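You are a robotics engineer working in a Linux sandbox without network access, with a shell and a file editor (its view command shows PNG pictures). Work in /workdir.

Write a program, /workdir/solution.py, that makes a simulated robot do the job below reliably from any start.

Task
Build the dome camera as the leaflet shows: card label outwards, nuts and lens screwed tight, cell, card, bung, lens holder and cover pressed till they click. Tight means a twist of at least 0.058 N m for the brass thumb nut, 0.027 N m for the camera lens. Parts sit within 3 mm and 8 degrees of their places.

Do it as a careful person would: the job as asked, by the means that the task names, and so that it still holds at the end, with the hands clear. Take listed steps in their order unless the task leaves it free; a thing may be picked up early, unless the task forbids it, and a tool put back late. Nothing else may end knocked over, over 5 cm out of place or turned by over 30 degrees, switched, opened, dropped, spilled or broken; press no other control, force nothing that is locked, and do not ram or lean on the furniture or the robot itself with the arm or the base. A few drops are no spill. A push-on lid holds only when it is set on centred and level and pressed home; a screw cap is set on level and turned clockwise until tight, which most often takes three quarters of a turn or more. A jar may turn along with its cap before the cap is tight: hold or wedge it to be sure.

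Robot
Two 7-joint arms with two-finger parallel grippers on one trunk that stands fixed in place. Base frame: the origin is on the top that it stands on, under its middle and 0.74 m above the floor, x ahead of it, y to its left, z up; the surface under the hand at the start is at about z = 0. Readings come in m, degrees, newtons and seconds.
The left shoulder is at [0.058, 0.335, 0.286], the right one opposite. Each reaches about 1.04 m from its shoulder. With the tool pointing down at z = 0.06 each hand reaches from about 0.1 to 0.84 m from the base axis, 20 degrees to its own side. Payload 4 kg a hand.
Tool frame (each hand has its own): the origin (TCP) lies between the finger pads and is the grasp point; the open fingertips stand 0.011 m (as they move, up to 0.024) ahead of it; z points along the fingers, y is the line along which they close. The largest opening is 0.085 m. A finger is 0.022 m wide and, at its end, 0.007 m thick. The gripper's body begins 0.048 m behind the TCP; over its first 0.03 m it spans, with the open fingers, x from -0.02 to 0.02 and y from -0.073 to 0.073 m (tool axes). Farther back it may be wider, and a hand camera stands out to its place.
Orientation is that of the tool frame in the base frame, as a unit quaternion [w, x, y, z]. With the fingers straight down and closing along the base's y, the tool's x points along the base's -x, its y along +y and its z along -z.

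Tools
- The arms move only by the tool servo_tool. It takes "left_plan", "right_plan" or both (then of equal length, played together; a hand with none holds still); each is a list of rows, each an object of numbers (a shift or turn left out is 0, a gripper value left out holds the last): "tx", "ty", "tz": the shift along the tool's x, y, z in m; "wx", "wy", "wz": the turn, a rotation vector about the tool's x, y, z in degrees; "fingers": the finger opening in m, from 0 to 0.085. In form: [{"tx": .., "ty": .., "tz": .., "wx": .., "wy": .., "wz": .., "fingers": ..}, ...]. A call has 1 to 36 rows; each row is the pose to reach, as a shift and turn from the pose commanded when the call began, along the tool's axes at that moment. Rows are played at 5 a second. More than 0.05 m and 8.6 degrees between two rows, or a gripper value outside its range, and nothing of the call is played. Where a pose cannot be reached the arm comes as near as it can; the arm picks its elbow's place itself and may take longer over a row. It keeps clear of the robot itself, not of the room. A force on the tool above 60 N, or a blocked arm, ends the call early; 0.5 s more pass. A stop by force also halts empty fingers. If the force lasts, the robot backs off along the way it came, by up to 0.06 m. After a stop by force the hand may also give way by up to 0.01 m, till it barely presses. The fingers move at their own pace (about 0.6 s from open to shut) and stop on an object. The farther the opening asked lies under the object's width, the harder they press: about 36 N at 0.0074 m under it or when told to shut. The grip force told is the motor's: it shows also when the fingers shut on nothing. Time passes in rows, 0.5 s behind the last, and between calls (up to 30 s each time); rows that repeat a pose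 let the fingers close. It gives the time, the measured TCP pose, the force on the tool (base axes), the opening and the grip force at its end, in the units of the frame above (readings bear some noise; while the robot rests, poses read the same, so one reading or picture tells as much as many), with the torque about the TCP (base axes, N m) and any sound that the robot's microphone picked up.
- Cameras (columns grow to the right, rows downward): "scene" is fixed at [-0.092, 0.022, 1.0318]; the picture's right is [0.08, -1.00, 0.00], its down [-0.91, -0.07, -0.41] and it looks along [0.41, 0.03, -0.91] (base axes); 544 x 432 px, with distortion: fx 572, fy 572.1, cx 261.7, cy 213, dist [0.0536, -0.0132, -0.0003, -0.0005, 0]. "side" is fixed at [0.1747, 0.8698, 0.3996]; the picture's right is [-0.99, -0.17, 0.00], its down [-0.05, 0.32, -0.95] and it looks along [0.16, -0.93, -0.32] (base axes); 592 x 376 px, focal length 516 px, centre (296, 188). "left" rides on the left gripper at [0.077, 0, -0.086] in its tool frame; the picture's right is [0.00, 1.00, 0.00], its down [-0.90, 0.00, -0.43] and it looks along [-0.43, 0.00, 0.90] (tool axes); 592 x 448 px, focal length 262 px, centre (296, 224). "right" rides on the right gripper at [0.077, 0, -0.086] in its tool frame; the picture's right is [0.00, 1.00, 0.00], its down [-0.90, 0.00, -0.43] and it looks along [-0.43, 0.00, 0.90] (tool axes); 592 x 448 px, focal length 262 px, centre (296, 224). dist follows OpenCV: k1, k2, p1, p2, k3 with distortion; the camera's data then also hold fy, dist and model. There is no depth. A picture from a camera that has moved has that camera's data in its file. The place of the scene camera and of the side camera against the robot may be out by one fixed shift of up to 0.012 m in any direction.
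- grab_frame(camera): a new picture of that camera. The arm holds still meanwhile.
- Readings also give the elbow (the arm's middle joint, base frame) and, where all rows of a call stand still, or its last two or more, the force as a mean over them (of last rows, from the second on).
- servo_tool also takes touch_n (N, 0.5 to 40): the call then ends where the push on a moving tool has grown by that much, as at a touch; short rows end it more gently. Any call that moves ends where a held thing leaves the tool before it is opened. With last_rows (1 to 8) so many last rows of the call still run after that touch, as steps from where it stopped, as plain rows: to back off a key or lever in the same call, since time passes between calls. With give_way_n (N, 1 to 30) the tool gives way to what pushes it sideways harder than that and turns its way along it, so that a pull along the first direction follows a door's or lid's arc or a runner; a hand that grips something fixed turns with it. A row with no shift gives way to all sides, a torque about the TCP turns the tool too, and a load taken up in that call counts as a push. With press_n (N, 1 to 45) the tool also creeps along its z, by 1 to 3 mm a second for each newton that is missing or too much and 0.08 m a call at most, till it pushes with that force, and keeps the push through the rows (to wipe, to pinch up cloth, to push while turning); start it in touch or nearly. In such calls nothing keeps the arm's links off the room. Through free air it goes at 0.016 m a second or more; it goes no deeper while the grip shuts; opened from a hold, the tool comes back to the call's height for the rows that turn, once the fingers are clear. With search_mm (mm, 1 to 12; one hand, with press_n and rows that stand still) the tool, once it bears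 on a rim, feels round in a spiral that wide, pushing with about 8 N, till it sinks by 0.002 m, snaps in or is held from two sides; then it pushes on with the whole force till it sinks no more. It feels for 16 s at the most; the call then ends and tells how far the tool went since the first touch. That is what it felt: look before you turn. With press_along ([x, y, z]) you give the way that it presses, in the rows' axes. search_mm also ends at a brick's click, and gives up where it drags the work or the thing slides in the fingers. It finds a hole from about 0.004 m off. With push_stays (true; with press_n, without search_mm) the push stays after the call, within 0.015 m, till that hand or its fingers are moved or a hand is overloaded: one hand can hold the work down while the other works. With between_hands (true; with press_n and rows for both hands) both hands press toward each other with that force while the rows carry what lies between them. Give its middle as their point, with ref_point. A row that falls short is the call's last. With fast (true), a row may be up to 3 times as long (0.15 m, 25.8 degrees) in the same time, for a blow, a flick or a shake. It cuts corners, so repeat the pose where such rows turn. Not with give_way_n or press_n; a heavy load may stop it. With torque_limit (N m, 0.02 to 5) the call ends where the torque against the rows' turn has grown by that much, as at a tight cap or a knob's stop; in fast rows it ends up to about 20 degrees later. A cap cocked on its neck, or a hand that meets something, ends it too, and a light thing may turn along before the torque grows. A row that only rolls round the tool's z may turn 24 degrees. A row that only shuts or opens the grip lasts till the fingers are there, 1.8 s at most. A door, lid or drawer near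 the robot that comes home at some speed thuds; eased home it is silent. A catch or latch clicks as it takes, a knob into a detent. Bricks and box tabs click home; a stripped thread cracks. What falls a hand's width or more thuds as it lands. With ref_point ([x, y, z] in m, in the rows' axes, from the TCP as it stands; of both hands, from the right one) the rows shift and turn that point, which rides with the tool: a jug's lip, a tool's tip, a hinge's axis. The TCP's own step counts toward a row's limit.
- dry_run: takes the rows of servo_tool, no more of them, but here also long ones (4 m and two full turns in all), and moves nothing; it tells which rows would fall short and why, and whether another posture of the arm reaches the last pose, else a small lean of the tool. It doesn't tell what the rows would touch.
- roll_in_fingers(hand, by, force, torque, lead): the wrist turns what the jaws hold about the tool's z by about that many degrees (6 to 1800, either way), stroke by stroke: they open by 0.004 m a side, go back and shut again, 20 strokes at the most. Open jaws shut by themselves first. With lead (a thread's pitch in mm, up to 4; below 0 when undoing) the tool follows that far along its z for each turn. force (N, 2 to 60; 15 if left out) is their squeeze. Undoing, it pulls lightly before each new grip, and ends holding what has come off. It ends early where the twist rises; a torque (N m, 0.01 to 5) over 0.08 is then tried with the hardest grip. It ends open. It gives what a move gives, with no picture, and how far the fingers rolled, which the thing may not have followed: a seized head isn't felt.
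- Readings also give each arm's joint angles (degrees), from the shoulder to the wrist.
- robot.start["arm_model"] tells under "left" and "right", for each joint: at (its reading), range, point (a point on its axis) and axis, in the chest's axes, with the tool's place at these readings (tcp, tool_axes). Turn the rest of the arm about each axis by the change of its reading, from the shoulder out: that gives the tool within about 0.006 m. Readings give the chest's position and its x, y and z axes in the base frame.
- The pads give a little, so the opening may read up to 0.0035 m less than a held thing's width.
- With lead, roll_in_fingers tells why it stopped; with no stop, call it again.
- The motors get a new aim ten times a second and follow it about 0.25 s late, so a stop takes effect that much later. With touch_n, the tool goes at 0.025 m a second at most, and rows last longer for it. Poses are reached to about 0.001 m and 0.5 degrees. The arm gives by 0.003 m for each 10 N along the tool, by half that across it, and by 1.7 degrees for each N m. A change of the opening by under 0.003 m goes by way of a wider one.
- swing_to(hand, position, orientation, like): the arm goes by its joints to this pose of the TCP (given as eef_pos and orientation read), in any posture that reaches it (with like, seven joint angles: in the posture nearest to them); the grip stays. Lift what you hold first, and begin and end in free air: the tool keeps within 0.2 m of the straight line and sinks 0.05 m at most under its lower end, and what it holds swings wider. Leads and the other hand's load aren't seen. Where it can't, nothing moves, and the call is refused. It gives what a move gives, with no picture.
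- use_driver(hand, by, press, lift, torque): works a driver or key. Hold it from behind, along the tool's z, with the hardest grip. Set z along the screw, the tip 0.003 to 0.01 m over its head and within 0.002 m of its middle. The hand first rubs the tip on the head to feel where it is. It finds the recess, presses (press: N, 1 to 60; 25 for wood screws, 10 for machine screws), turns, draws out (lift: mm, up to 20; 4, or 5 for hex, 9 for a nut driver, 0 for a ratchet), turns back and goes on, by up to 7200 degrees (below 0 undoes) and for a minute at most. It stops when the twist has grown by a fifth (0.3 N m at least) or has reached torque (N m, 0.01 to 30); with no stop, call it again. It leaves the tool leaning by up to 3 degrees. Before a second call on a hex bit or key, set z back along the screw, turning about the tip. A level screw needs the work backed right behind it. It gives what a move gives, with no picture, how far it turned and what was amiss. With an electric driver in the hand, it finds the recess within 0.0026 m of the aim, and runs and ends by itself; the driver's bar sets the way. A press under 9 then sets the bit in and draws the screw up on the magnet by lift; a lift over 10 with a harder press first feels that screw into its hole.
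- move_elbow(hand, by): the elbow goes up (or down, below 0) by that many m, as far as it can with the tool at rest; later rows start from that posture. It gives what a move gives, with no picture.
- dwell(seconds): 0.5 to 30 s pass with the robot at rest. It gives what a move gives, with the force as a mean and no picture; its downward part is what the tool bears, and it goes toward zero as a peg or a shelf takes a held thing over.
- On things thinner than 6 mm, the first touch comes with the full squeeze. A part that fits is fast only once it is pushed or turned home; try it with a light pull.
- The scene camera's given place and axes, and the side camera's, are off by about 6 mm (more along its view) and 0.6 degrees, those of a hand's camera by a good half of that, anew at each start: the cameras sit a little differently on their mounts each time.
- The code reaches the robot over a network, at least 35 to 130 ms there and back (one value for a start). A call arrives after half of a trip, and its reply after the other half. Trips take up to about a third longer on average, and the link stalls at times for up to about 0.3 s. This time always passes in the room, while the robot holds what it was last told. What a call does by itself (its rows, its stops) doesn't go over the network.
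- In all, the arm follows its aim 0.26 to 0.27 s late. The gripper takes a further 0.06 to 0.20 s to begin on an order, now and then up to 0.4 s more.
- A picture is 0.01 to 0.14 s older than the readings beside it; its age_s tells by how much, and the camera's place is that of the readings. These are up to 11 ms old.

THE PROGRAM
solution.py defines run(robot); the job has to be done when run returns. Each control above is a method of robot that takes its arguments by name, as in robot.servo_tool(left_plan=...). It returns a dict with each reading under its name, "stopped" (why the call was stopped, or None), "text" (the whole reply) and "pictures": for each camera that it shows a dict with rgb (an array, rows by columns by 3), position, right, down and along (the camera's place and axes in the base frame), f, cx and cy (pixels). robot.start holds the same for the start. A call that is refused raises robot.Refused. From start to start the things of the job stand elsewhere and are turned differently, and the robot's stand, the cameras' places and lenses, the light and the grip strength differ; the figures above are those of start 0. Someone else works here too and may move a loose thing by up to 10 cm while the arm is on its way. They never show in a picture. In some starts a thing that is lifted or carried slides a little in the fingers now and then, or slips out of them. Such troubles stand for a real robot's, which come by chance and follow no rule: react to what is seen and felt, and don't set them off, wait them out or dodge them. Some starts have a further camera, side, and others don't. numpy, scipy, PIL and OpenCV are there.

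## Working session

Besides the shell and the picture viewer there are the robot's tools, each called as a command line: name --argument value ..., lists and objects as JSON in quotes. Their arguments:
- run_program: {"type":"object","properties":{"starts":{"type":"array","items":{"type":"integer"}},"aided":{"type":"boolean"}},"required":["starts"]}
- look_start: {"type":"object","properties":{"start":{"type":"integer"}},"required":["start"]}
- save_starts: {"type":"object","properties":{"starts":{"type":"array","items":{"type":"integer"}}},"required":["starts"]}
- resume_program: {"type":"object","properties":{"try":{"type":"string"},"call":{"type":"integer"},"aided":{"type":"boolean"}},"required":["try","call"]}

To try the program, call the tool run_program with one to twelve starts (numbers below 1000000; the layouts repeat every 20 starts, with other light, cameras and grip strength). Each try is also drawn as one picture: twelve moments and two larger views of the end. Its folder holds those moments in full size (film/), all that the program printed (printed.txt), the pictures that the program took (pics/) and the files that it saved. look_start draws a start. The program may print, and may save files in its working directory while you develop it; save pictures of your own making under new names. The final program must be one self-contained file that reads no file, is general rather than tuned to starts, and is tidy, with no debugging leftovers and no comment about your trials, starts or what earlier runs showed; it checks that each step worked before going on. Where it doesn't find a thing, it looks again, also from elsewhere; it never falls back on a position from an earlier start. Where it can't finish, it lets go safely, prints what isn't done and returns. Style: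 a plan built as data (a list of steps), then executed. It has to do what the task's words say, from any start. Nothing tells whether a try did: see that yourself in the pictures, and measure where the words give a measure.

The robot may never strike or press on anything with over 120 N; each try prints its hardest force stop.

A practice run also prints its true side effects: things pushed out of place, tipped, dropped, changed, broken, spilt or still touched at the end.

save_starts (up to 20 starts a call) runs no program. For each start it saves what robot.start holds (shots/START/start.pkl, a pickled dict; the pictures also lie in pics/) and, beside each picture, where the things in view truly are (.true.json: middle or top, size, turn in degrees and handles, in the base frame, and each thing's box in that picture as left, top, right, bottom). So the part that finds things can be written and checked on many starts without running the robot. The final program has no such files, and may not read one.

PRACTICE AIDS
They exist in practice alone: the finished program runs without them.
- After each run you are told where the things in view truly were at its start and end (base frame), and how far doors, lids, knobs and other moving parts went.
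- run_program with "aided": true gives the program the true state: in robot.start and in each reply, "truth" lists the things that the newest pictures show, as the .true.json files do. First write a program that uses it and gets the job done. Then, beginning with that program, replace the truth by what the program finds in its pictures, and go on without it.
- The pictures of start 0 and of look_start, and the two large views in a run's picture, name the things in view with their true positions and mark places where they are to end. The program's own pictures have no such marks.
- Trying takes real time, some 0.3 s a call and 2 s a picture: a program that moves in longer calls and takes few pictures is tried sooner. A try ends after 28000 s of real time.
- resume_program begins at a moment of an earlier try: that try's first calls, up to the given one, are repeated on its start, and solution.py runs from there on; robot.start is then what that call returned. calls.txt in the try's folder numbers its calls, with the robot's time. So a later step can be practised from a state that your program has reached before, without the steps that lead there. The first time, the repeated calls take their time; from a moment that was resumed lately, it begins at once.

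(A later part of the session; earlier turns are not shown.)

```bash
cd /workdir && for s in 5 16; do echo "=== $s"; grep -n "does not come tight" runs/019_start$s/log.txt | head -3; done; ./lx 019_start5 "STEP 9" 110
```

```text
=== 5
844:# TROUBLE in screw : it does not come tight
845:# TROUBLE in fasten : it does not come tight
937:# TROUBLE in screw : it does not come tight
=== 16
745:# TROUBLE in screw : it does not come tight
746:# TROUBLE in fasten : it does not come tight
# === STEP 9 nut call 527 t 841.0
# identify 2 views: nut [ 459.5 -164. 13. ] tilt 0 yaw 0.0 s 0.65 ERR [-0.5 -0. 0. ] true tilt 0 yaw -174
# seated no
# choose left grasp [ 459.5 -164. 37.8] yaw 165 tilt 0 goal [-20. -20. 35.2] yaw 165 tilt 0
# shift_of [-0.8 -0.1 0. ] score 0.72 ERR [-1.3 -0.1 0. ] true tilt 0 yaw -174
539 t859 l 1 touch_n: 4 p [ 458.4 -163.8 36.9] yaw 164.9 tilt 0.2 F [-0.6, -1.2, -0.4] Tz 0.02 op 25.6 g 0 
# take width 14.0 foot 8.0
542 t862 l 1 touch_n: 12 p [ 458.3 -163.2 56.8] yaw 164.9 tilt 0.1 F [0.9, -0.3, -0.1] Tz -0.03 op 14.0 g 22 
# follow_base [319. 31.5 0. ] yaw 0.02 score 0.42
551 t874 l 8 touch_n: 3 p [299.2 11.3 72.2] yaw 164.9 tilt 0.1 F [0.3, 0.0, 0.8] Tz -0.01 op 14.0 g 22 S5: touch 
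552 t882 l 5 press_n: 6, search_mm: 3 p [298.2 9.9 68.1] yaw 164.9 tilt 0.5 F [1.0, -1.3, 0.3] Tz -0.01 op 14.0 g 22 S5: sank
553 t884 l 6 press_n: 2 p [297.7 10.4 68. ] yaw 164.9 tilt 0.5 F [0.7, -2.6, 2.4] Tz -0.02 op 14.0 g 22 
554 t932 roll_ l 0 by: 720, torque: 0.12, lead: 0.8 p [298.9 11.5 66.9] yaw -15.1 tilt 0.7 F [0.6, -0.7, -0.5] Tz 0.0 op 21.9 g 0 fingers rolled: 720.0, strokes: 5
556 t990 roll_ l 0 by: 720, torque: 0.12, lead: 0.8 p [298.2 11.9 65.6] yaw -15.3 tilt 0.7 F [-0.1, 1.2, -1.2] Tz 0.02 op 21.9 g 0 fingers rolled: 720.0, strokes: 5
559 t1049 roll_ l 0 by: 720, torque: 0.12, lead: 0.8 p [298.9 12. 64.4] yaw -15.4 tilt 0.4 F [0.0, 1.1, 0.9] Tz -0.02 op 21.9 g 0 fingers rolled: 720.0, strokes: 5
561 t1065 roll_ l 0 by: 720, torque: 0.12, lead: 0.8 p [298.8 11.7 64.6] yaw -17.0 tilt 0.2 F [0.1, 0.0, 0.3] Tz 0.02 op 21.9 g 0 TIGHT fingers rolled: 58.0, strokes: 2
# follow_base [318.8 31.8 0. ] yaw -0.68 score 0.34
# confirm ok ERR [-0.5 0. 0.2] true tilt 0 yaw 164
# === STEP 10 nut call 565 t 1068.1
# identify 2 views: nut [425.7 12.1 13. ] tilt 0 yaw 0.0 s 0.63 ERR [-0.3 0.1 0. ] true tilt 0 yaw 54
# seated no
# choose left grasp [425.7 12.1 37.8] yaw 150 tilt 0 goal [-20. 20. 35.2] yaw 150 tilt 0
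# shift_of [-0. -0. 0.] score 0.62 ERR [-0.3 0. 0. ] true tilt 0 yaw 54
580 t1088 l 1 touch_n: 4 p [425.3 12.5 37.5] yaw 149.7 tilt 0.2 F [0.2, -0.1, -0.1] Tz -0.02 op 26.5 g 0 
# take width 14.2 foot 8.0
586 t1094 l 1 touch_n: 12 p [426.3 13.5 57.4] yaw 149.7 tilt 0.2 F [0.5, 0.8, -0.7] Tz 0.03 op 14.2 g 22 
# follow_base [318.9 31.4 0. ] yaw -0.96 score 0.40
595 t1104 l 8 touch_n: 3 p [300. 51.8 71.7] yaw 149.3 tilt 0.1 F [-1.0, 0.7, -0.2] Tz -0.01 op 14.2 g 21 S4: touch 
596 t1112 l 5 press_n: 6, search_mm: 3 p [298.3 49.8 68.3] yaw 149.1 tilt 0.4 F [-0.6, 0.5, 0.3] Tz 0.01 op 13.4 g 22 S5: sank
597 t1114 l 6 press_n: 2 p [298.3 49.8 68.3] yaw 149.1 tilt 0.4 F [-1.1, 1.0, 2.6] Tz 0.01 op 13.4 g 21 
598 t1162 roll_ l 0 by: 720, torque: 0.12, lead: 0.8 p [298.4 50.7 66.7] yaw -31.3 tilt 0.6 F [0.3, -0.1, -0.3] Tz 0.04 op 21.5 g 0 fingers rolled: 720.0, strokes: 5
603 t1222 roll_ l 0 by: 720, torque: 0.12, lead: 0.8 p [298.6 52.3 66.3] yaw -31.3 tilt 0.3 F [0.7, -0.7, -0.4] Tz 0.01 op 21.5 g 0 fingers rolled: 720.0, strokes: 5
605 t1280 roll_ l 0 by: 720, torque: 0.12, lead: 0.8 p [299.2 52. 64.3] yaw -30.6 tilt 1.0 F [0.3, -0.4, 0.0] Tz -0.02 op 21.5 g 0 fingers rolled: 720.0, strokes: 5
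607 t1293 roll_ l 0 by: 720, torque: 0.12, lead: 0.8 p [299.5 52.2 64.3] yaw -43.7 tilt 0.3 F [0.1, 0.3, 0.3] Tz -0.03 op 21.5 g 0 TIGHT fingers rolled: 2.0, strokes: 2
# follow_base [319.1 31.9 0. ] yaw -1.00 score 0.34
# confirm ok ERR [0.4 0.3 0.2] true tilt 0 yaw 29
# === STEP 11 nut call 611 t 1295.7
# identify 2 views: nut [482.2 91. 13. ] tilt 0 yaw 0.0 s 0.68 ERR [-0.8 -0. 0. ] true tilt 0 yaw -38
# seated no
# choose left grasp [482.2 91. 37.8] yaw -180 tilt 0 goal [21. 0. 35.2] yaw -180 tilt 0
# shift_of [0.3 0.3 0. ] score 0.73 ERR [-0.5 0.3 0. ] true tilt 0 yaw -38
631 t1326 l 1 touch_n: 4 p [481.9 90.8 36.8] yaw -180.0 tilt 0.1 F [0.4, 0.4, -0.8] Tz -0.02 op 25.6 g 0 
# take width 13.7 foot 8.0
635 t1330 l 1 touch_n: 12 p [482.4 91.1 58.1] yaw -180.0 tilt 0.0 F [0.9, 0.4, -0.3] Tz 0.0 op 13.7 g 22 
# follow_base [318.9 31.4 0. ] yaw -0.83 score 0.40
644 t1341 l 8 touch_n: 3 p [339.9 30.9 69.5] yaw 178.9 tilt 0.1 F [0.3, -0.1, -0.3] Tz 0.01 op 13.5 g 22 S6: touch 
645 t1343 l 6 press_n: 6 p [339.9 30.9 69.5] yaw 178.9 tilt 0.1 F [-1.4, 1.0, 7.1] Tz 0.0 op 13.5 g 22 
646 t1345 l 6 press_n: 2 p [340. 30.9 69.5] yaw 178.9 tilt 0.1 F [-0.5, 0.4, 2.9] Tz -0.01 op 13.5 g 22 
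647 t1393 roll_ l 0 by: 720, torque: 0.12, lead: 0.8 p [340.2 31.3 68.1] yaw -0.9 tilt 0.4 F [0.3, 0.3, 0.7] Tz 0.0 op 21.7 g 0 fingers rolled: 720.0, strokes: 5
650 t1452 roll_ l 0 by: 720, torque: 0.12, lead: 0.8 p [339.7 31.2 67.6] yaw -1.1 tilt 0.4 F [0.3, 0.3, -0.7] Tz -0.03 op 21.7 g 0 fingers rolled: 720.0, strokes: 5
654 t1511 roll_ l 0 by: 720, torque: 0.12, lead: 0.8 p [339.5 30.5 66.4] yaw -1.3 tilt 0.7 F [-0.5, -0.3, 0.4] Tz 0.03 op 21.7 g 0 fingers rolled: 720.0, strokes: 5
657 t1514 roll_ l 0 by: 720, torque: 0.12, lead: 0.8 p [339.9 30.4 69.1] yaw -1.4 tilt 0.1 F [-0.1, -0.1, 0.5] Tz 0.02 op 0.0 g 18 the grip shut on nothing fingers rolled: 0.0, strokes: 0
# TROUBLE in screw : it does not come tight
# TROUBLE in fasten : it does not come tight
# RECOVER
# search missing []
#
# recover done
# identify 2 views: nut [339.2 30.8 40.2] tilt 0 yaw 0.0 s 0.28 ERR [ 0.2 -0.2 0.2] true tilt 0 yaw -37
# identify 4 views: nut [339.3 30.7 40.2] tilt 0 yaw 0.0 s 0.25 ERR [ 0.3 -0.3 0.2] true tilt 0 yaw -37
# scout 2
# identify 2 views: nut [339.2 30.6 40.2] tilt 0 yaw 0.0 s 0.25 ERR [ 0.2 -0.4 0.2] true tilt 0 yaw -37
# identify 4 views: nut [339. 30.9 40.2] tilt 0 yaw 0.0 s 0.26 ERR [ 0. -0.1 0.2] true tilt 0 yaw -37
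# search missing []
#
# identify 2 views: nut [339.1 30.8 40.2] tilt 0 yaw 0.0 s 0.24 ERR [ 0.1 -0.2 0.2] true tilt 0 yaw -37
# identify 4 views: nut [339.1 30.9 40.2] tilt 0 yaw 0.0 s 0.26 ERR [ 0.1 -0.1 0.2] true tilt 0 yaw -37
# seated YES
# choose left grasp [339.1 30.9 65. ] yaw 15 tilt 0 goal [21. 0. 35.2] yaw 15 tilt 0
# shift_of [0.1 0.3 0. ] score 0.24 ERR [0.2 0.2 0.2] true tilt 0 yaw -37
722 t1604 l 1 touch_n: 4 p [339.2 31.6 65.4] yaw 15.1 tilt 0.1 F [-0.5, -0.7, -0.1] Tz 0.01 op 26.0 g 0 
# take width 14.0 foot 35.2
725 t1608 l 6 press_n: 2 p [339.6 31. 65.9] yaw 15.1 tilt 0.1 F [2.4, -0.5, 2.4] Tz -0.02 op 14.0 g 22 
726 t1624 roll_ l 0 by: 720, torque: 0.12, lead: 0.8 p [340.3 31.3 66.4] yaw 9.1 tilt 0.4 F [-0.8, -0.1, 0.1] Tz -0.02 op 21.4 g 0 TIGHT fingers rolled: 58.0, strokes: 2
730 t1628 roll_ l 0 by: 720, torque: 0.12, lead: 0.8 p [340.2 30.6 69. ] yaw 8.9 tilt 0.0 F [-0.8, 0.5, -0.3] Tz 0.02 op 0.2 g 18 the grip shut on nothing fingers rolled: 0.0, strokes: 0
# TROUBLE in screw : it does not come tight
# TROUBLE in fasten : it does not come tight
# RECOVER
# search missing []
#
# recover done
# identify 2 views: nut [339.2 31. 40.2] tilt 0 yaw 14.2 s 0.28 ERR [-0.8 -0. 0.2] true tilt 0 yaw -60
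# identify 4 views: nut [339.9 31.1 40.2] tilt 0 yaw 14.2 s 0.27 ERR [-0.1 0.1 0.2] true tilt 0 yaw -60
# seated YES
# choose left grasp [339.9 31.1 65. ] yaw -106 tilt 0 goal [21. 0. 35.2] yaw -105 tilt 0
# shift_of [-0.2 -0.6 0. ] score 0.16 ERR [-0.3 -0.6 0.2] true tilt 0 yaw -60
755 t1659 l 1 touch_n: 4 p [339. 30.2 65.6] yaw -105.8 tilt 0.1 F [-1.0, 0.4, -0.7] Tz -0.01 op 26.1 g 0 
# take width 13.7 foot 35.2
760 t1664 l 6 press_n: 2 p [339.8 30.4 65. ] yaw -105.8 tilt 0.2 F [-1.7, 0.7, 3.1] Tz 0.05 op 13.7 g 22 
761 t1678 roll_ l 0 by: 720, torque: 0.12, lead: 0.8 p [340. 30.7 65.2] yaw -103.1 tilt 0.1 F [-0.3, -0.9, 0.6] Tz 0.01 op 22.0 g 0 TIGHT fingers rolled: 45.0, strokes: 2
763 t1690 roll_ l 0 by: 720, torque: 0.12, lead: 0.8 p [340.1 30.9 65.1] yaw -106.4 tilt 0.1 F [0.4, -0.5, -0.1] Tz -0.01 op 22.0 g 0 TIGHT fingers rolled: 2.0, strokes: 2
# === STEP 12 lens holder call 765 t 1692.3
# identify 2 views: lens holder [119.9 -42.8 10. ] tilt 0 yaw 1.7 s 0.40 ERR [-0.1 0.2 0. ] true tilt 0 yaw 91
# seated no
# choose left grasp [119.8 -42.8 27.7] yaw -178 tilt 20 goal [-79. -92.1 8. ] yaw -179 tilt 0 STAGING
# shift_of [-0.2 -0.1 0. ] score 0.50 ERR [-0.3 0.1 0. ] true tilt 0 yaw 91
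778 t1711 l 1 touch_n: 4 p [119.2 -43.5 27.8] yaw -178.3 tilt 20.0 F [-0.6, 0.3, 0.0] Tz -0.01 op 31.5 g 0 
# take width 20.4 foot -0.0
783 t1716 l 1 touch_n: 12 p [119.6 -42.9 46.6] yaw -178.2 tilt 19.9 F [-0.2, -0.4, 0.4] Tz 0.0 op 20.4 g 22 
790 t1725 l 12 touch_n: 3 p [238.3 -59.8 34.8] yaw -180.0 tilt 19.9 F [-0.3, -0.8, 0.2] Tz -0.01 op 20.4 g 22 S11: touch 
791 t1727 l 6 press_n: 1 p [238.4 -59.8 34.8] yaw -180.0 tilt 19.9 F [0.6, 0.1, -0.2] Tz -0.01 op 20.4 g 22 
# identify 2 views: lens holder [239. -59.7 17.9] tilt 0 yaw -179.9 s 0.54 ERR [-0. 0.3 -0.1] true tilt 0 yaw 90
# seated no
# choose left grasp [239. -59.7 37.7] yaw 90 tilt 0 goal [ 0. 0. 35.2] yaw -180 tilt 0
# shift_of [0. 0.4 0. ] score 0.57 ERR [ 0. 0.7 -0.1] true tilt 0 yaw 90
809 t1747 l 1 touch_n: 4 p [239.9 -59.6 37.6] yaw 90.2 tilt 0.3 F [0.0, 0.5, -1.1] Tz 0.02 op 32.0 g 0 
# take width 19.8 foot 7.9
814 t1752 l 1 touch_n: 12 p [239.9 -60.7 58. ] yaw 90.2 tilt 0.3 F [-0.8, 0.9, -0.8] Tz 0.0 op 19.8 g 22 
# follow_base [319.1 30.9 0. ] yaw -0.57 score 0.42
824 t1765 l 6 touch_n: 3 p [319.5 31.4 64.6] yaw 179.7 tilt 0.3 F [1.0, -0.4, -0.7] Tz -0.01 op 19.8 g 22 S6: touch heard: snap, S6: "touch"
```

```bash
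cd /workdir && for s in 6 7; do echo "=== $s"; n=$(grep -n "REFUSED" runs/019_start$s/log.txt | head -1 | cut -d: -f1); sed -n "$((n-22)),$((n+25))p" runs/019_start$s/log.txt | grep -vE "PIC|dwell" | sed -E 's/ +/ /g; s/ F \[[^]]*\] Tz [-0-9.]+//' | cut -c1-200; done
```

```text
=== 6
824 t1826 servo r 6 p [ -4.5 -427.4 125.4] yaw -135.2 tilt 45.0 op 85.2 g 0 j3 48 j7 -151 
825 t1830 servo r 12 p [ 43.8 -446.3 44.8] yaw -60.1 tilt 45.3 op 85.2 g 0 j3 25 j7 -154 
# identify 2 views: lens holder [ 20.9 -405.6 10. ] tilt 0 yaw 55.2 s 0.40 ERR [-0.1 0.4 0. ] true tilt 0 yaw 145 cpu 0.9
# seated no cpu 0.0
# choose right grasp [ 16.3 -412.2 27.2] yaw -125 tilt 40 goal [ 99.4 -89.6 8. ] yaw -90 tilt 0 STAGING cpu 1.1
828 t1835 servo r 10 p [ 0. -445.6 125. ] yaw -118.0 tilt 40.8 op 32.5 g 0 j3 45 j7 -152 
829 t1837 servo r 3 p [ -5.4 -444.2 72.8] yaw -125.0 tilt 40.1 op 32.5 g 0 j3 42 j7 -148 
830 t1837 servo r 1 p [ 8.8 -425.3 45.9] yaw -125.0 tilt 40.1 op 32.5 g 0 j3 39 j7 -144 
# shift_of [ 0.2 -0.3 0. ] score 0.52 ERR [0.1 0. 0. ] true tilt 0 yaw 145 cpu 0.0
833 t1840 servo r 1 p [ 8.6 -425.6 46.2] yaw -125.0 tilt 40.0 op 32.5 g 0 j3 39 j7 -144 
834 t1840 servo r 1 p [ 7. -425.5 46.6] yaw -125.0 tilt 40.0 op 32.5 g 0 j3 39 j7 -144 
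835 t1842 servo r 1 {'touch_n': 4} p [ 16.6 -412.9 27.7] yaw -125.0 tilt 40.0 op 32.5 g 0 j3 36 j7 -141 
836 t1843 servo r 1 p [ 16.5 -413. 27.9] yaw -125.0 tilt 40.0 op 32.5 g 0 j3 36 j7 -141 
837 t1844 servo r 2 p [ 16.5 -413. 27.8] yaw -125.0 tilt 40.0 op 19.8 g 38 j3 36 j7 -141 
# take width 19.8 foot 0.0 cpu 0.3
838 t1846 servo r 1 {'touch_n': 12} p [ 16.8 -413.4 48.7] yaw -125.5 tilt 40.3 op 19.8 g 38 j3 38 j7 -144 
839 t1846 servo r 1 p [ 3.1 -432.6 77.4] yaw -125.5 tilt 40.4 op 19.8 g 38 j3 42 j7 -147 
840 t1848 servo r 3 p [ 1.2 -433.1 179.7] yaw -125.5 tilt 40.3 op 19.8 g 38 j3 52 j7 -158 
# REFUSED swing_to it found no way there; nothing moved
# TROUBLE in travel : swing_to was refused: it found no way there; nothing moved
# TROUBLE in bring : swing_to was refused: it found no way there; nothing moved
# TROUBLE in set_down : swing_to was refused: it found no way there; nothing moved
# RECOVER
841 t1850 servo r 1 {'touch_n': 12} p [ 0.1 -432.3 190. ] yaw -125.5 tilt 40.3 op 19.8 g 38 j3 53 j7 -159 
842 t1850 servo r 1 p [ -2.1 -435.3 193.6] yaw -126.1 tilt 40.3 op 19.8 g 38 j3 53 j7 -159 
843 t1852 servo r 5 p [ 17. -410.9 67.7] yaw -125.4 tilt 40.3 op 19.8 g 38 j3 41 j7 -145 
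844 t1853 servo r 1 p [ 16.9 -410.9 48. ] yaw -125.3 tilt 40.3 op 19.8 g 38 j3 39 j7 -143 
845 t1854 servo r 1 p [ 16.3 -412.8 47.7] yaw -124.7 tilt 40.2 op 19.8 g 38 j3 39 j7 -143 
846 t1854 servo r 1 p [ 15.5 -412.8 47.6] yaw -124.9 tilt 40.1 op 19.8 g 37 j3 39 j7 -143 
847 t1855 servo r 1 p [ 15.6 -412.7 47.6] yaw -124.9 tilt 40.1 op 19.8 g 38 j3 39 j7 -143 
848 t1858 servo r 12 {'touch_n': 3} p [ 15.6 -413.9 27.6] yaw -124.9 tilt 40.2 op 19.8 g 38 j3 37 j7 -141 stopped in row 12 (right hand): the force on the tool changed by as much as was asked; the com
# lower foot -0.2 latched False cpu 0.0
849 t1860 servo r 6 {'press_n': 1, 'press_along': [-0.6458361233761949, 0.004351467445946444, 0.7634636641474659]} p [ 15.7 -413.8 27.5] yaw -124.8 tilt 40.1 op 19.8 g 38 j3 36 j7 -141 
# press foot -0.3 latched False cpu 0.0
850 t1861 servo r 2 p [ 14.6 -413.5 27.7] yaw -124.8 tilt 40.1 op 26.9 g 0 j3 37 j7 -141 
851 t1862 servo r 2 p [ -5.1 -446.2 72.6] yaw -124.8 tilt 40.1 op 26.9 g 0 j3 43 j7 -147 
852 t1863 servo r 2 p [ -5. -446.1 72.5] yaw -124.9 tilt 40.2 op 26.9 g 0 j3 43 j7 -147 
853 t1864 servo r 2 p [ -29.1 -478.7 119.5] yaw -124.8 tilt 40.0 op 26.9 g 0 j3 46 j7 -152 
# search missing []
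# cpu 0.0
# recover done cpu 0.2
854 t1866 servo r 8 p [ -29.5 -414.4 124.6] yaw -173.5 tilt 44.5 op 85.2 g 0 j3 57 j7 -148 
855 t1868 servo r 3 p [ -27.9 -405.2 43. ] yaw 179.8 tilt 45.3 op 85.2 g 0 j3 48 j7 -139 
=== 7
# identify 2 views: nut [ 114.8 -281.1 5. ] tilt 0 yaw 0.0 s 0.50 ERR [ 0.8 -0.1 0. ] true tilt 0 yaw -97 cpu 0.3
# seated no cpu 0.0
# choose right grasp [ 125.5 -274.9 25.2] yaw 30 tilt 50 goal [-79.6 -92.1 8. ] yaw -29 tilt 0 STAGING cpu 6.9
615 t1301 servo r 1 p [ 194.4 -235.1 178.6] yaw -150.4 tilt 20.2 op 25.6 g 0 j3 -1 j7 -2 
616 t1310 swing r 0 p [ 165.6 -251.6 179.9] yaw 30.0 tilt 50.1 op 25.6 g 0 j3 31 j7 -165 
618 t1312 servo r 3 p [ 165. -251.8 64.5] yaw 29.7 tilt 50.3 op 25.6 g 0 j3 26 j7 -159 
619 t1313 servo r 2 p [ 136.3 -268.9 35.4] yaw 29.7 tilt 50.2 op 25.6 g 0 j3 24 j7 -157 
# shift_of [ 0.2 -0.2 0. ] score 0.68 ERR [ 1. -0.4 0. ] true tilt 0 yaw -97 cpu 0.0
622 t1315 servo r 1 p [ 136.2 -268.9 35.3] yaw 29.7 tilt 50.1 op 25.6 g 0 j3 24 j7 -157 
623 t1316 servo r 1 {'touch_n': 4} p [ 126. -275.6 24.8] yaw 29.7 tilt 50.2 op 25.6 g 0 j3 23 j7 -156 
624 t1317 servo r 1 p [ 126.3 -275.4 24.9] yaw 29.7 tilt 50.1 op 25.6 g 0 j3 23 j7 -156 
625 t1318 servo r 1 p [ 126.3 -275.5 24.9] yaw 29.7 tilt 50.1 op 25.6 g 0 j3 23 j7 -156 
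626 t1319 servo r 1 p [ 125. -274.8 25.7] yaw 29.7 tilt 50.1 op 25.6 g 0 j3 23 j7 -156 
627 t1319 servo r 1 p [ 125.4 -275.7 25.6] yaw 29.7 tilt 50.1 op 25.6 g 0 j3 23 j7 -156 
628 t1321 servo r 2 p [ 125.4 -275.7 25.5] yaw 29.7 tilt 50.1 op 13.9 g 32 j3 23 j7 -156 
# take width 13.9 foot 0.0 cpu 0.6
629 t1322 servo r 1 {'touch_n': 12} p [ 124.6 -275.2 45.8] yaw 29.7 tilt 50.1 op 13.9 g 32 j3 24 j7 -157 
630 t1323 servo r 2 p [ 156.4 -258.1 74.1] yaw 29.7 tilt 50.1 op 13.9 g 32 j3 27 j7 -159 
631 t1326 servo r 3 p [ 156.6 -258.4 179.3] yaw 29.7 tilt 50.1 op 13.9 g 32 j3 36 j7 -163 
# REFUSED swing_to it found no way there; nothing moved
# TROUBLE in travel : swing_to was refused: it found no way there; nothing moved
# TROUBLE in bring : swing_to was refused: it found no way there; nothing moved
# TROUBLE in set_down : swing_to was refused: it found no way there; nothing moved
# RECOVER
632 t1327 servo r 1 {'touch_n': 12} p [ 157.1 -258.8 189.1] yaw 29.7 tilt 50.1 op 13.9 g 32 j3 36 j7 -163 
633 t1327 servo r 1 p [ 159.9 -256.6 192.7] yaw 29.7 tilt 50.1 op 13.9 g 32 j3 36 j7 -163 
634 t1329 servo r 6 p [ 125.1 -274.5 67.4] yaw 29.7 tilt 50.0 op 13.9 g 32 j3 29 j7 -155 
635 t1330 servo r 1 p [ 125.3 -276.2 46.6] yaw 29.6 tilt 50.1 op 13.9 g 32 j3 28 j7 -153 
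636 t1331 servo r 1 p [ 125.1 -275. 45.2] yaw 29.7 tilt 50.0 op 13.9 g 32 j3 28 j7 -154 
637 t1332 servo r 1 p [ 125.1 -275.1 45.1] yaw 30.0 tilt 49.9 op 13.9 g 31 j3 28 j7 -153 
638 t1332 servo r 1 p [ 125.1 -275.1 46.1] yaw 30.0 tilt 49.9 op 13.9 g 32 j3 28 j7 -153 
639 t1335 servo r 12 {'touch_n': 3} p [ 124.8 -275.2 25.8] yaw 29.9 tilt 50.0 op 13.9 g 32 j3 26 j7 -152 stopped in row 12 (right hand): the force on the tool changed by as much as was asked; the comm
# lower foot 0.3 latched True cpu 0.0
640 t1337 servo r 6 {'press_n': 1, 'press_along': [-0.7659878685445257, -0.00019424747127838593, 0.6428549972665176]} p [ 124.9 -275.2 25.8] yaw 29.9 tilt 50.0 op 13.9 g 31 j3 26 j7 -152 
# press foot 0.3 latched True cpu 0.0
641 t1338 servo r 2 p [ 124.9 -275.2 25.8] yaw 30.0 tilt 49.9 op 20.9 g 0 j3 26 j7 -152 
642 t1339 servo r 2 p [ 164.7 -251.7 64.6] yaw 30.1 tilt 49.9 op 20.9 g 0 j3 30 j7 -156 
643 t1340 servo r 2 p [ 164.3 -251.7 64.3] yaw 29.9 tilt 50.0 op 20.9 g 0 j3 30 j7 -156 
644 t1341 servo r 2 p [ 205.6 -229.5 102. ] yaw 30.0 tilt 49.8 op 20.9 g 0 j3 32 j7 -158 
# search missing []
# cpu 0.0
# recover done cpu 0.1
645 t1343 servo r 2 p [ 204.8 -230.2 179. ] yaw 30.0 tilt 49.6 op 84.7 g 0 j3 36 j7 -161 
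646 t1360 swing r 0 p [ 114.5 -233.8 179.5] yaw 90.2 tilt 45.2 op 84.7 g 0 j3 -33 j7 170 
```

```bash
cd /workdir && s=3; n=$(grep -n "no clear way" runs/019_start$s/log.txt | head -1 | cut -d: -f1); sed -n "$((n-25)),$((n+12))p" runs/019_start$s/log.txt | grep -vE "PIC|dwell" | sed -E 's/ +/ /g; s/ F \[[^]]*\] Tz [-0-9.]+//' | cut -c1-200; echo; grep -c "no clear way" runs/019_start*/log.txt; s=16;  n=$(grep -n "fingers met" runs/019_start$s/log.txt | head -1 | cut -d: -f1); sed -n "$((n-22)),$((n+22))p" runs/019_start$s/log.txt | grep -vE "PIC|dwell" | sed -E 's/ +/ /g;' | cut -c1-200
```

```text
18 t52 servo l 9 p [271.2 -90.3 125.3] yaw 90.0 tilt 25.2 op 85.4 g 0 j3 -17 j7 60 
19 t53 servo l 1 p [270.5 -90.8 99.4] yaw 89.9 tilt 25.0 op 85.4 g 0 j3 -19 j7 61 
22 t56 servo l 4 p [271.9 -96. 170.2] yaw 105.1 tilt 20.7 op 85.4 g 0 j3 10 j7 33 
23 t59 servo l 11 p [ 275.2 -117.4 134. ] yaw 165.2 tilt 0.3 op 85.4 g 0 j3 31 j7 -31 
24 t61 servo l 3 p [ 276.3 -123. 105.1] yaw -179.9 tilt 0.2 op 85.4 g 0 j3 34 j7 -42 
27 t64 servo l 9 p [ 299.9 -151.8 96.8] yaw 135.1 tilt 25.0 op 85.4 g 0 j3 18 j7 -6 
30 t76 servo l 16 p [376.3 270.8 454.2] yaw 178.2 tilt 4.2 op 85.4 g 0 j3 38 j7 -4 
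31 t77 servo l 3 p [339.1 329.8 520.2] yaw -173.6 tilt 0.3 op 85.4 g 0 j3 38 j7 -8 
32 t80 servo r 7 p [ 346.6 -321.9 322.6] yaw -40.9 tilt 0.4 op 85.1 g 0 j3 8 j7 138 
33 t82 servo r 7 p [ 266.1 -122.8 125.7] yaw 0.5 tilt 0.3 op 85.1 g 0 j3 -10 j7 131 
34 t84 servo r 1 p [ 266.5 -122.2 105.5] yaw 0.5 tilt 0.3 op 85.1 g 0 j3 -10 j7 130 
37 t88 servo r 10 p [249.8 -87. 125.4] yaw -59.8 tilt 24.7 op 85.1 g 0 j3 26 j7 48 
# DEVIATES 10 from [ 37. 19. -10. 131. 6. 30. 130.] expected [ 79. 27. 11. 117. 18. 53. 39.] got [ 90. 28. 26. 118. 10. 51. 48.]
38 t88 servo r 1 p [249.5 -87.4 95.5] yaw -59.6 tilt 24.9 op 85.1 g 0 j3 25 j7 47 
# TROUBLE in travel : the right arm has no clear way to its goal
41 t98 servo r 15 p [ 272.3 -117.6 125.9] yaw -164.8 tilt 3.1 op 85.1 g 0 j3 47 j7 0 
42 t100 servo r 3 p [ 275.6 -122.7 105.8] yaw -180.0 tilt 0.4 op 85.1 g 0 j3 48 j7 -10 
45 t103 servo r 9 p [298.7 -93.6 95.8] yaw -134.8 tilt 24.9 op 85.1 g 0 j3 34 j7 22 
# calibrate True base [ 269.9 -120.1 0. ] offs [array([ 0. , -1.1, -6.8]), array([ 1.6, 2.9, -6.5])] cpu 19.7
48 t111 servo r 5 p [248.1 -21.7 144.5] yaw -134.7 tilt 0.1 op 85.1 g 0 j3 36 j7 6 
51 t115 servo r 11 p [ 390.2 -420.6 142.5] yaw -134.6 tilt 0.4 op 85.1 g 0 j3 41 j7 83 

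runs/019_start10/log.txt:0
runs/019_start12/log.txt:0
runs/019_start13/log.txt:0
runs/019_start15/log.txt:0
runs/019_start16/log.txt:1
runs/019_start17/log.txt:0
runs/019_start18/log.txt:1
runs/019_start19/log.txt:0
runs/019_start3/log.txt:3
runs/019_start5/log.txt:0
runs/019_start6/log.txt:3
runs/019_start7/log.txt:0
955 t2114 servo r 2 p [ 318.6 -167.7 80.4] yaw 103.8 tilt 0.2 F [-0.6, 0.4, -0.6] Tz -0.01 op 34.9 g 0 j3 26 j7 -84 
956 t2114 servo r 2 p [ 320.6 -169.1 141.4] yaw 103.8 tilt 0.3 F [0.2, -0.3, 0.7] Tz -0.01 op 34.9 g 0 j3 33 j7 -92 
# follow_base [ 318.4 -169.2 0. ] yaw -0.68 score 0.37 cpu 3.6
# confirm ok ERR [-0.6 -1.2 0. ] true tilt 0 yaw -17 cpu 3.6
# === STEP 16 cover call 958 t 2115.5
959 t2123 servo r 10 p [ 420.9 -491.7 194.1] yaw 90.1 tilt 0.1 F [-0.6, 0.0, 0.0] Tz -0.03 op 85.6 g 0 j3 42 j7 -48 
962 t2128 servo r 11 p [ 440.3 -461.7 193.1] yaw 172.8 tilt 0.2 F [-0.8, 0.0, -0.5] Tz 0.02 op 85.6 g 0 j3 22 j7 21 
963 t2129 servo r 5 p [ 447.3 -449. 193.9] yaw -149.7 tilt 0.3 F [0.4, 0.4, 0.3] Tz -0.02 op 85.6 g 0 j3 12 j7 52 
# identify 2 views: cover [ 419.8 -464.5 53. ] tilt 0 yaw 0.0 s 0.50 cpu 0.5
# seated no cpu 0.0
# choose right grasp [ 419.8 -464.5 82. ] yaw -150 tilt 0 goal [ 0. 0. 14.] yaw -150 tilt 0 cpu 0.1
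966 t2132 servo r 2 p [ 421.9 -464.8 144.3] yaw -149.9 tilt 0.2 F [0.0, 0.1, -0.7] Tz 0.0 op 68.0 g 0 j3 12 j7 57 
967 t2133 servo r 1 p [ 423.2 -464.7 123.2] yaw -149.9 tilt 0.2 F [-0.1, -0.3, 0.8] Tz -0.01 op 68.0 g 0 j3 11 j7 58 
968 t2134 servo r 1 p [ 423.2 -464.8 123.5] yaw -149.9 tilt 0.2 F [0.1, 0.5, 0.1] Tz 0.0 op 68.0 g 0 j3 11 j7 58 
969 t2134 servo r 1 p [ 419.5 -464.4 120.2] yaw -149.9 tilt 0.2 F [0.0, -0.1, 0.6] Tz 0.01 op 68.0 g 0 j3 11 j7 58 
970 t2136 servo r 1 {'touch_n': 4} p [ 417.2 -465. 83.6] yaw -149.9 tilt 0.2 F [-0.6, -0.7, -0.4] Tz 0.03 op 68.0 g 0 j3 11 j7 60 
# TROUBLE in take : the fingers met something
# RECOVER
971 t2138 servo r 2 p [ 417.2 -464.5 83.7] yaw -149.9 tilt 0.2 F [0.5, 0.3, 0.5] Tz -0.03 op 68.0 g 0 j3 11 j7 60 
972 t2138 servo r 2 p [ 418.8 -463.9 142.2] yaw -149.9 tilt 0.3 F [-1.1, -0.6, 0.0] Tz 0.03 op 68.0 g 0 j3 13 j7 58 
# search missing []
# cpu 0.0
# recover done cpu 0.0
973 t2139 servo r 2 p [ 442.9 -448.7 189.9] yaw -149.9 tilt 0.3 F [0.5, 0.4, -0.2] Tz -0.03 op 84.9 g 0 j3 13 j7 53 
976 t2144 servo r 12 p [ 432.7 -489.1 190.7] yaw 120.0 tilt 0.3 F [-0.4, -0.6, 0.2] Tz 0.01 op 84.9 g 0 j3 35 j7 -21 
# identify 2 views: cover [ 419.7 -464.5 53. ] tilt 0 yaw 0.0 s 0.52 cpu 0.5
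# seated no cpu 0.0
# choose right grasp [ 419.7 -464.5 82. ] yaw 120 tilt 0 goal [ 0. 0. 14.] yaw 120 tilt 0 cpu 0.1
979 t2146 servo r 2 p [ 417.4 -463.9 140.1] yaw 120.3 tilt 0.2 F [-0.2, 0.3, -0.5] Tz 0.0 op 68.4 g 0 j3 33 j7 -20 
980 t2147 servo r 1 p [ 417.4 -464.5 117.9] yaw 120.3 tilt 0.2 F [0.3, 0.4, 0.4] Tz 0.04 op 68.0 g 0 j3 31 j7 -18 
981 t2148 servo r 1 p [ 417.4 -464.4 117.8] yaw 120.3 tilt 0.2 F [0.0, -0.4, 0.4] Tz -0.01 op 68.0 g 0 j3 31 j7 -18 
982 t2149 servo r 1 p [ 419.2 -464.9 121.5] yaw 120.3 tilt 0.3 F [-0.2, -0.3, 0.1] Tz -0.03 op 68.5 g 0 j3 32 j7 -19 
983 t2150 servo r 1 p [ 418.8 -464.7 120.5] yaw 120.3 tilt 0.2 F [0.3, 1.3, -0.1] Tz 0.0 op 68.2 g 0 j3 31 j7 -19 
984 t2150 servo r 1 p [ 419.9 -464.9 120.6] yaw 120.3 tilt 0.2 F [0.0, 0.8, 0.0] Tz 0.03 op 68.2 g 0 j3 31 j7 -19 
985 t2152 servo r 1 {'touch_n': 4} p [ 420.7 -464.4 83.7] yaw 120.3 tilt 0.2 F [0.0, -0.5, 0.2] Tz -0.05 op 68.2 g 0 j3 28 j7 -16 
```

```bash
cd /workdir && s=3; for n in $(grep -n "no clear way" runs/019_start$s/log.txt | cut -d: -f1 | tail -2 | head -1); do sed -n "$((n-14)),$((n+40))p" runs/019_start$s/log.txt | grep -vE "PIC|dwell" | sed -E 's/ +/ /g; s/ F \[[^]]*\] Tz [-0-9.]+//' | cut -c1-200; done; grep -h "Trying\|Stopped\|built" runs/019_start*/printed.txt | sort | uniq -c; for r in runs/019_start*; do echo $r $(grep END $r/log.txt) $(grep -c DEVIATES $r/log.txt) $(grep -c swing $r/log.txt); done
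```

```text
# confirm ok ERR [-0.1 0. 0.2] true tilt 0 yaw -106 cpu 1.9
# === STEP 10 nut call 564 t 1067.7
565 t1072 servo l 3 p [ 156.7 -127.1 125.7] yaw 11.5 tilt 15.1 op 85.0 g 0 j3 -49 j7 78 
566 t1073 servo l 4 p [ 99.2 -106.3 54.1] yaw 0.1 tilt 25.1 op 85.0 g 0 j3 -51 j7 87 
569 t1078 servo l 11 p [121.2 -96.5 149.2] yaw 64.5 tilt 6.0 op 85.0 g 0 j3 -28 j7 22 
570 t1081 servo l 12 p [150. -80.4 180.6] yaw 150.2 tilt 20.0 op 85.0 g 0 j3 -9 j7 -37 
571 t1083 servo l 4 p [ 76.2 -113.2 62.5] yaw 150.0 tilt 20.0 op 85.0 g 0 j3 -10 j7 -43 
# identify 2 views: nut [ 66.5 -107.1 5. ] tilt 0 yaw 0.0 s 0.54 ERR [-0.5 -0.1 0. ] true tilt 0 yaw 149 cpu 0.4
# seated no cpu 0.0
# choose left grasp [ 65.4 -106.8 28.3] yaw 165 tilt 20 goal [-81.1 88. 8. ] yaw 151 tilt 0 STAGING cpu 3.7
# TROUBLE in travel : the left arm has no clear way to its goal
# TROUBLE in take : the left arm has no clear way to its goal
# RECOVER
574 t1093 servo l 2 p [ 76.5 -113.2 62.9] yaw 150.0 tilt 20.0 op 85.0 g 0 j3 -10 j7 -43 
575 t1094 servo l 2 p [ 95.2 -124. 118.9] yaw 150.0 tilt 19.9 op 85.0 g 0 j3 -10 j7 -43 
# search missing []
# cpu 0.0
# recover done cpu 0.0
576 t1098 servo l 13 p [352.7 150.1 374.2] yaw -164.0 tilt 7.3 op 85.0 g 0 j3 11 j7 -41 
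577 t1100 servo l 7 p [338.7 331.7 520.2] yaw -136.8 tilt 0.3 op 85.0 g 0 j3 22 j7 -44 
578 t1103 servo r 12 p [ 187.9 -523.7 63.1] yaw 120.1 tilt 20.0 op 85.3 g 0 j3 29 j7 22 
581 t1108 servo r 12 p [ 194.6 -513.1 62.1] yaw 179.8 tilt 20.3 op 85.3 g 0 j3 20 j7 36 
# identify 2 views: nut [ 183.6 -513.9 7. ] tilt 93 yaw -83.2 s 0.47 ERR [-0.4 0.1 0. ] true tilt 90 yaw -173 cpu 0.3
# seated no cpu 0.0
# choose right grasp [ 184.8 -524.4 28. ] yaw 97 tilt 23 goal [98.5 62.6 12.2] yaw 121 tilt 20 STAGING cpu 2.0
584 t1115 servo r 14 p [ 185.1 -547.2 81.3] yaw 96.6 tilt 23.3 op 25.1 g 0 j3 35 j7 14 
585 t1116 servo r 2 p [ 184. -527.8 38.8] yaw 96.9 tilt 23.3 op 25.1 g 0 j3 31 j7 18 
# shift_of [0.1 1.1 0. ] score 0.38 ERR [-0.4 1.2 0. ] true tilt 90 yaw -173 cpu 0.0
588 t1118 servo r 1 p [ 184.8 -527.5 39.2] yaw 96.8 tilt 23.1 op 25.1 g 0 j3 31 j7 18 
589 t1118 servo r 1 p [ 184.7 -529.1 41.3] yaw 96.8 tilt 23.1 op 25.7 g 0 j3 31 j7 18 
590 t1119 servo r 1 p [ 184.6 -528.9 41.1] yaw 96.8 tilt 23.1 op 25.7 g 0 j3 31 j7 18 
591 t1120 servo r 1 p [ 184.6 -528.9 41.2] yaw 96.8 tilt 23.1 op 25.0 g 0 j3 31 j7 18 
592 t1121 servo r 1 {'touch_n': 4} p [ 184.9 -523.2 28.1] yaw 96.8 tilt 23.2 op 25.0 g 0 j3 31 j7 21 
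593 t1122 servo r 1 p [ 184.9 -523.5 28.4] yaw 96.8 tilt 23.1 op 25.0 g 0 j3 31 j7 21 
594 t1123 servo r 2 p [ 184.9 -523.5 28.3] yaw 96.8 tilt 23.1 op 14.0 g 30 j3 31 j7 21 
# take width 14.0 foot 7.3 cpu 0.2
595 t1125 servo r 1 {'touch_n': 12} p [ 185.6 -522.9 48.8] yaw 96.8 tilt 23.1 op 14.0 g 31 j3 33 j7 18 
596 t1126 servo r 1 p [ 187.1 -536. 78.7] yaw 96.8 tilt 23.1 op 14.0 g 31 j3 36 j7 15 
597 t1130 servo r 3 p [ 186.9 -535.5 180.2] yaw 96.8 tilt 23.1 op 14.0 g 31 j3 41 j7 4 
598 t1138 swing r 0 p [365.3 -45.6 179.9] yaw 120.0 tilt 50.1 op 14.0 g 31 j3 3 j7 -144 
600 t1141 servo r 3 p [364. -46.7 73.4] yaw 120.2 tilt 49.9 op 14.0 g 31 j3 2 j7 -151 
601 t1142 servo r 1 p [364.5 -45.9 53.7] yaw 120.2 tilt 50.0 op 14.0 g 31 j3 3 j7 -152 
602 t1142 servo r 1 p [364.3 -46.1 53.9] yaw 120.2 tilt 49.9 op 14.0 g 31 j3 3 j7 -152 
603 t1143 servo r 1 p [365.2 -45.6 52.7] yaw 120.2 tilt 49.9 op 14.0 g 31 j3 3 j7 -152 
      1 Stopped, because the blue board is not to be found. Not fitted: blue board, spacer, spacer, spacer, green board, nut, nut, nut, lens holder, lamp ring, lens, collar, cover.
     11 The dome camera is built.
      2 Trying the blue board again: it is not between the fingers.
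      1 Trying the blue board again: the right arm did not get through: stopped in row 1 (right hand): the held thing left the tool; the commanded pose is now the measured one.
      1 Trying the blue board again: the right arm did not get through: stopped in row 7 (right hand): the held thing left the tool; the commanded pose is now the measured one.
      1 Trying the card again: it is not between the fingers.
      5 Trying the card again: it is stuck.
      1 Trying the cover again: the fingers met something.
      1 Trying the cover again: the right arm did not get through: stopped in row 9 (right hand): the held thing left the tool; the commanded pose is now the measured one.
      1 Trying the lens holder again: it is no longer there.
      1 Trying the lens holder again: swing_to was refused: it found no way there; nothing moved.
      3 Trying the nut again: it does not come tight.
      1 Trying the nut again: it is no longer there.
      1 Trying the nut again: swing_to was refused: it found no way there; nothing moved.
      1 Trying the nut again: the left arm has no clear way to its goal.
      1 Trying the nut again: the right arm did not get through: stopped in row 1 (right hand): the held thing left the tool; the commanded pose is now the measured one.
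      1 Trying the spacer again: it is no longer there.
runs/019_start10 # END 2117.6 cpu 323.741069697 3 11
runs/019_start12 # END 2070.8 cpu 343.98397013 0 8
runs/019_start13 # END 1972.9 cpu 272.714757785 3 5
runs/019_start15 # END 1890.4 cpu 260.215967812 2 6
runs/019_start16 # END 2186.6 cpu 517.355384067 9 9
runs/019_start17 # END 2190.4 cpu 8149.95784424 2 19
runs/019_start18 # END 1912.3 cpu 268.914799528 2 4
runs/019_start19 # END 1944.4 cpu 435.570203994 1 7
runs/019_start3 # END 2036.5 cpu 302.052575768 3 5
runs/019_start5 # END 2106.7 cpu 305.564369611 2 2
runs/019_start6 # END 2292.1 cpu 309.207291758 2 11
runs/019_start7 # END 2098.2 cpu 304.438648844 4 18
```

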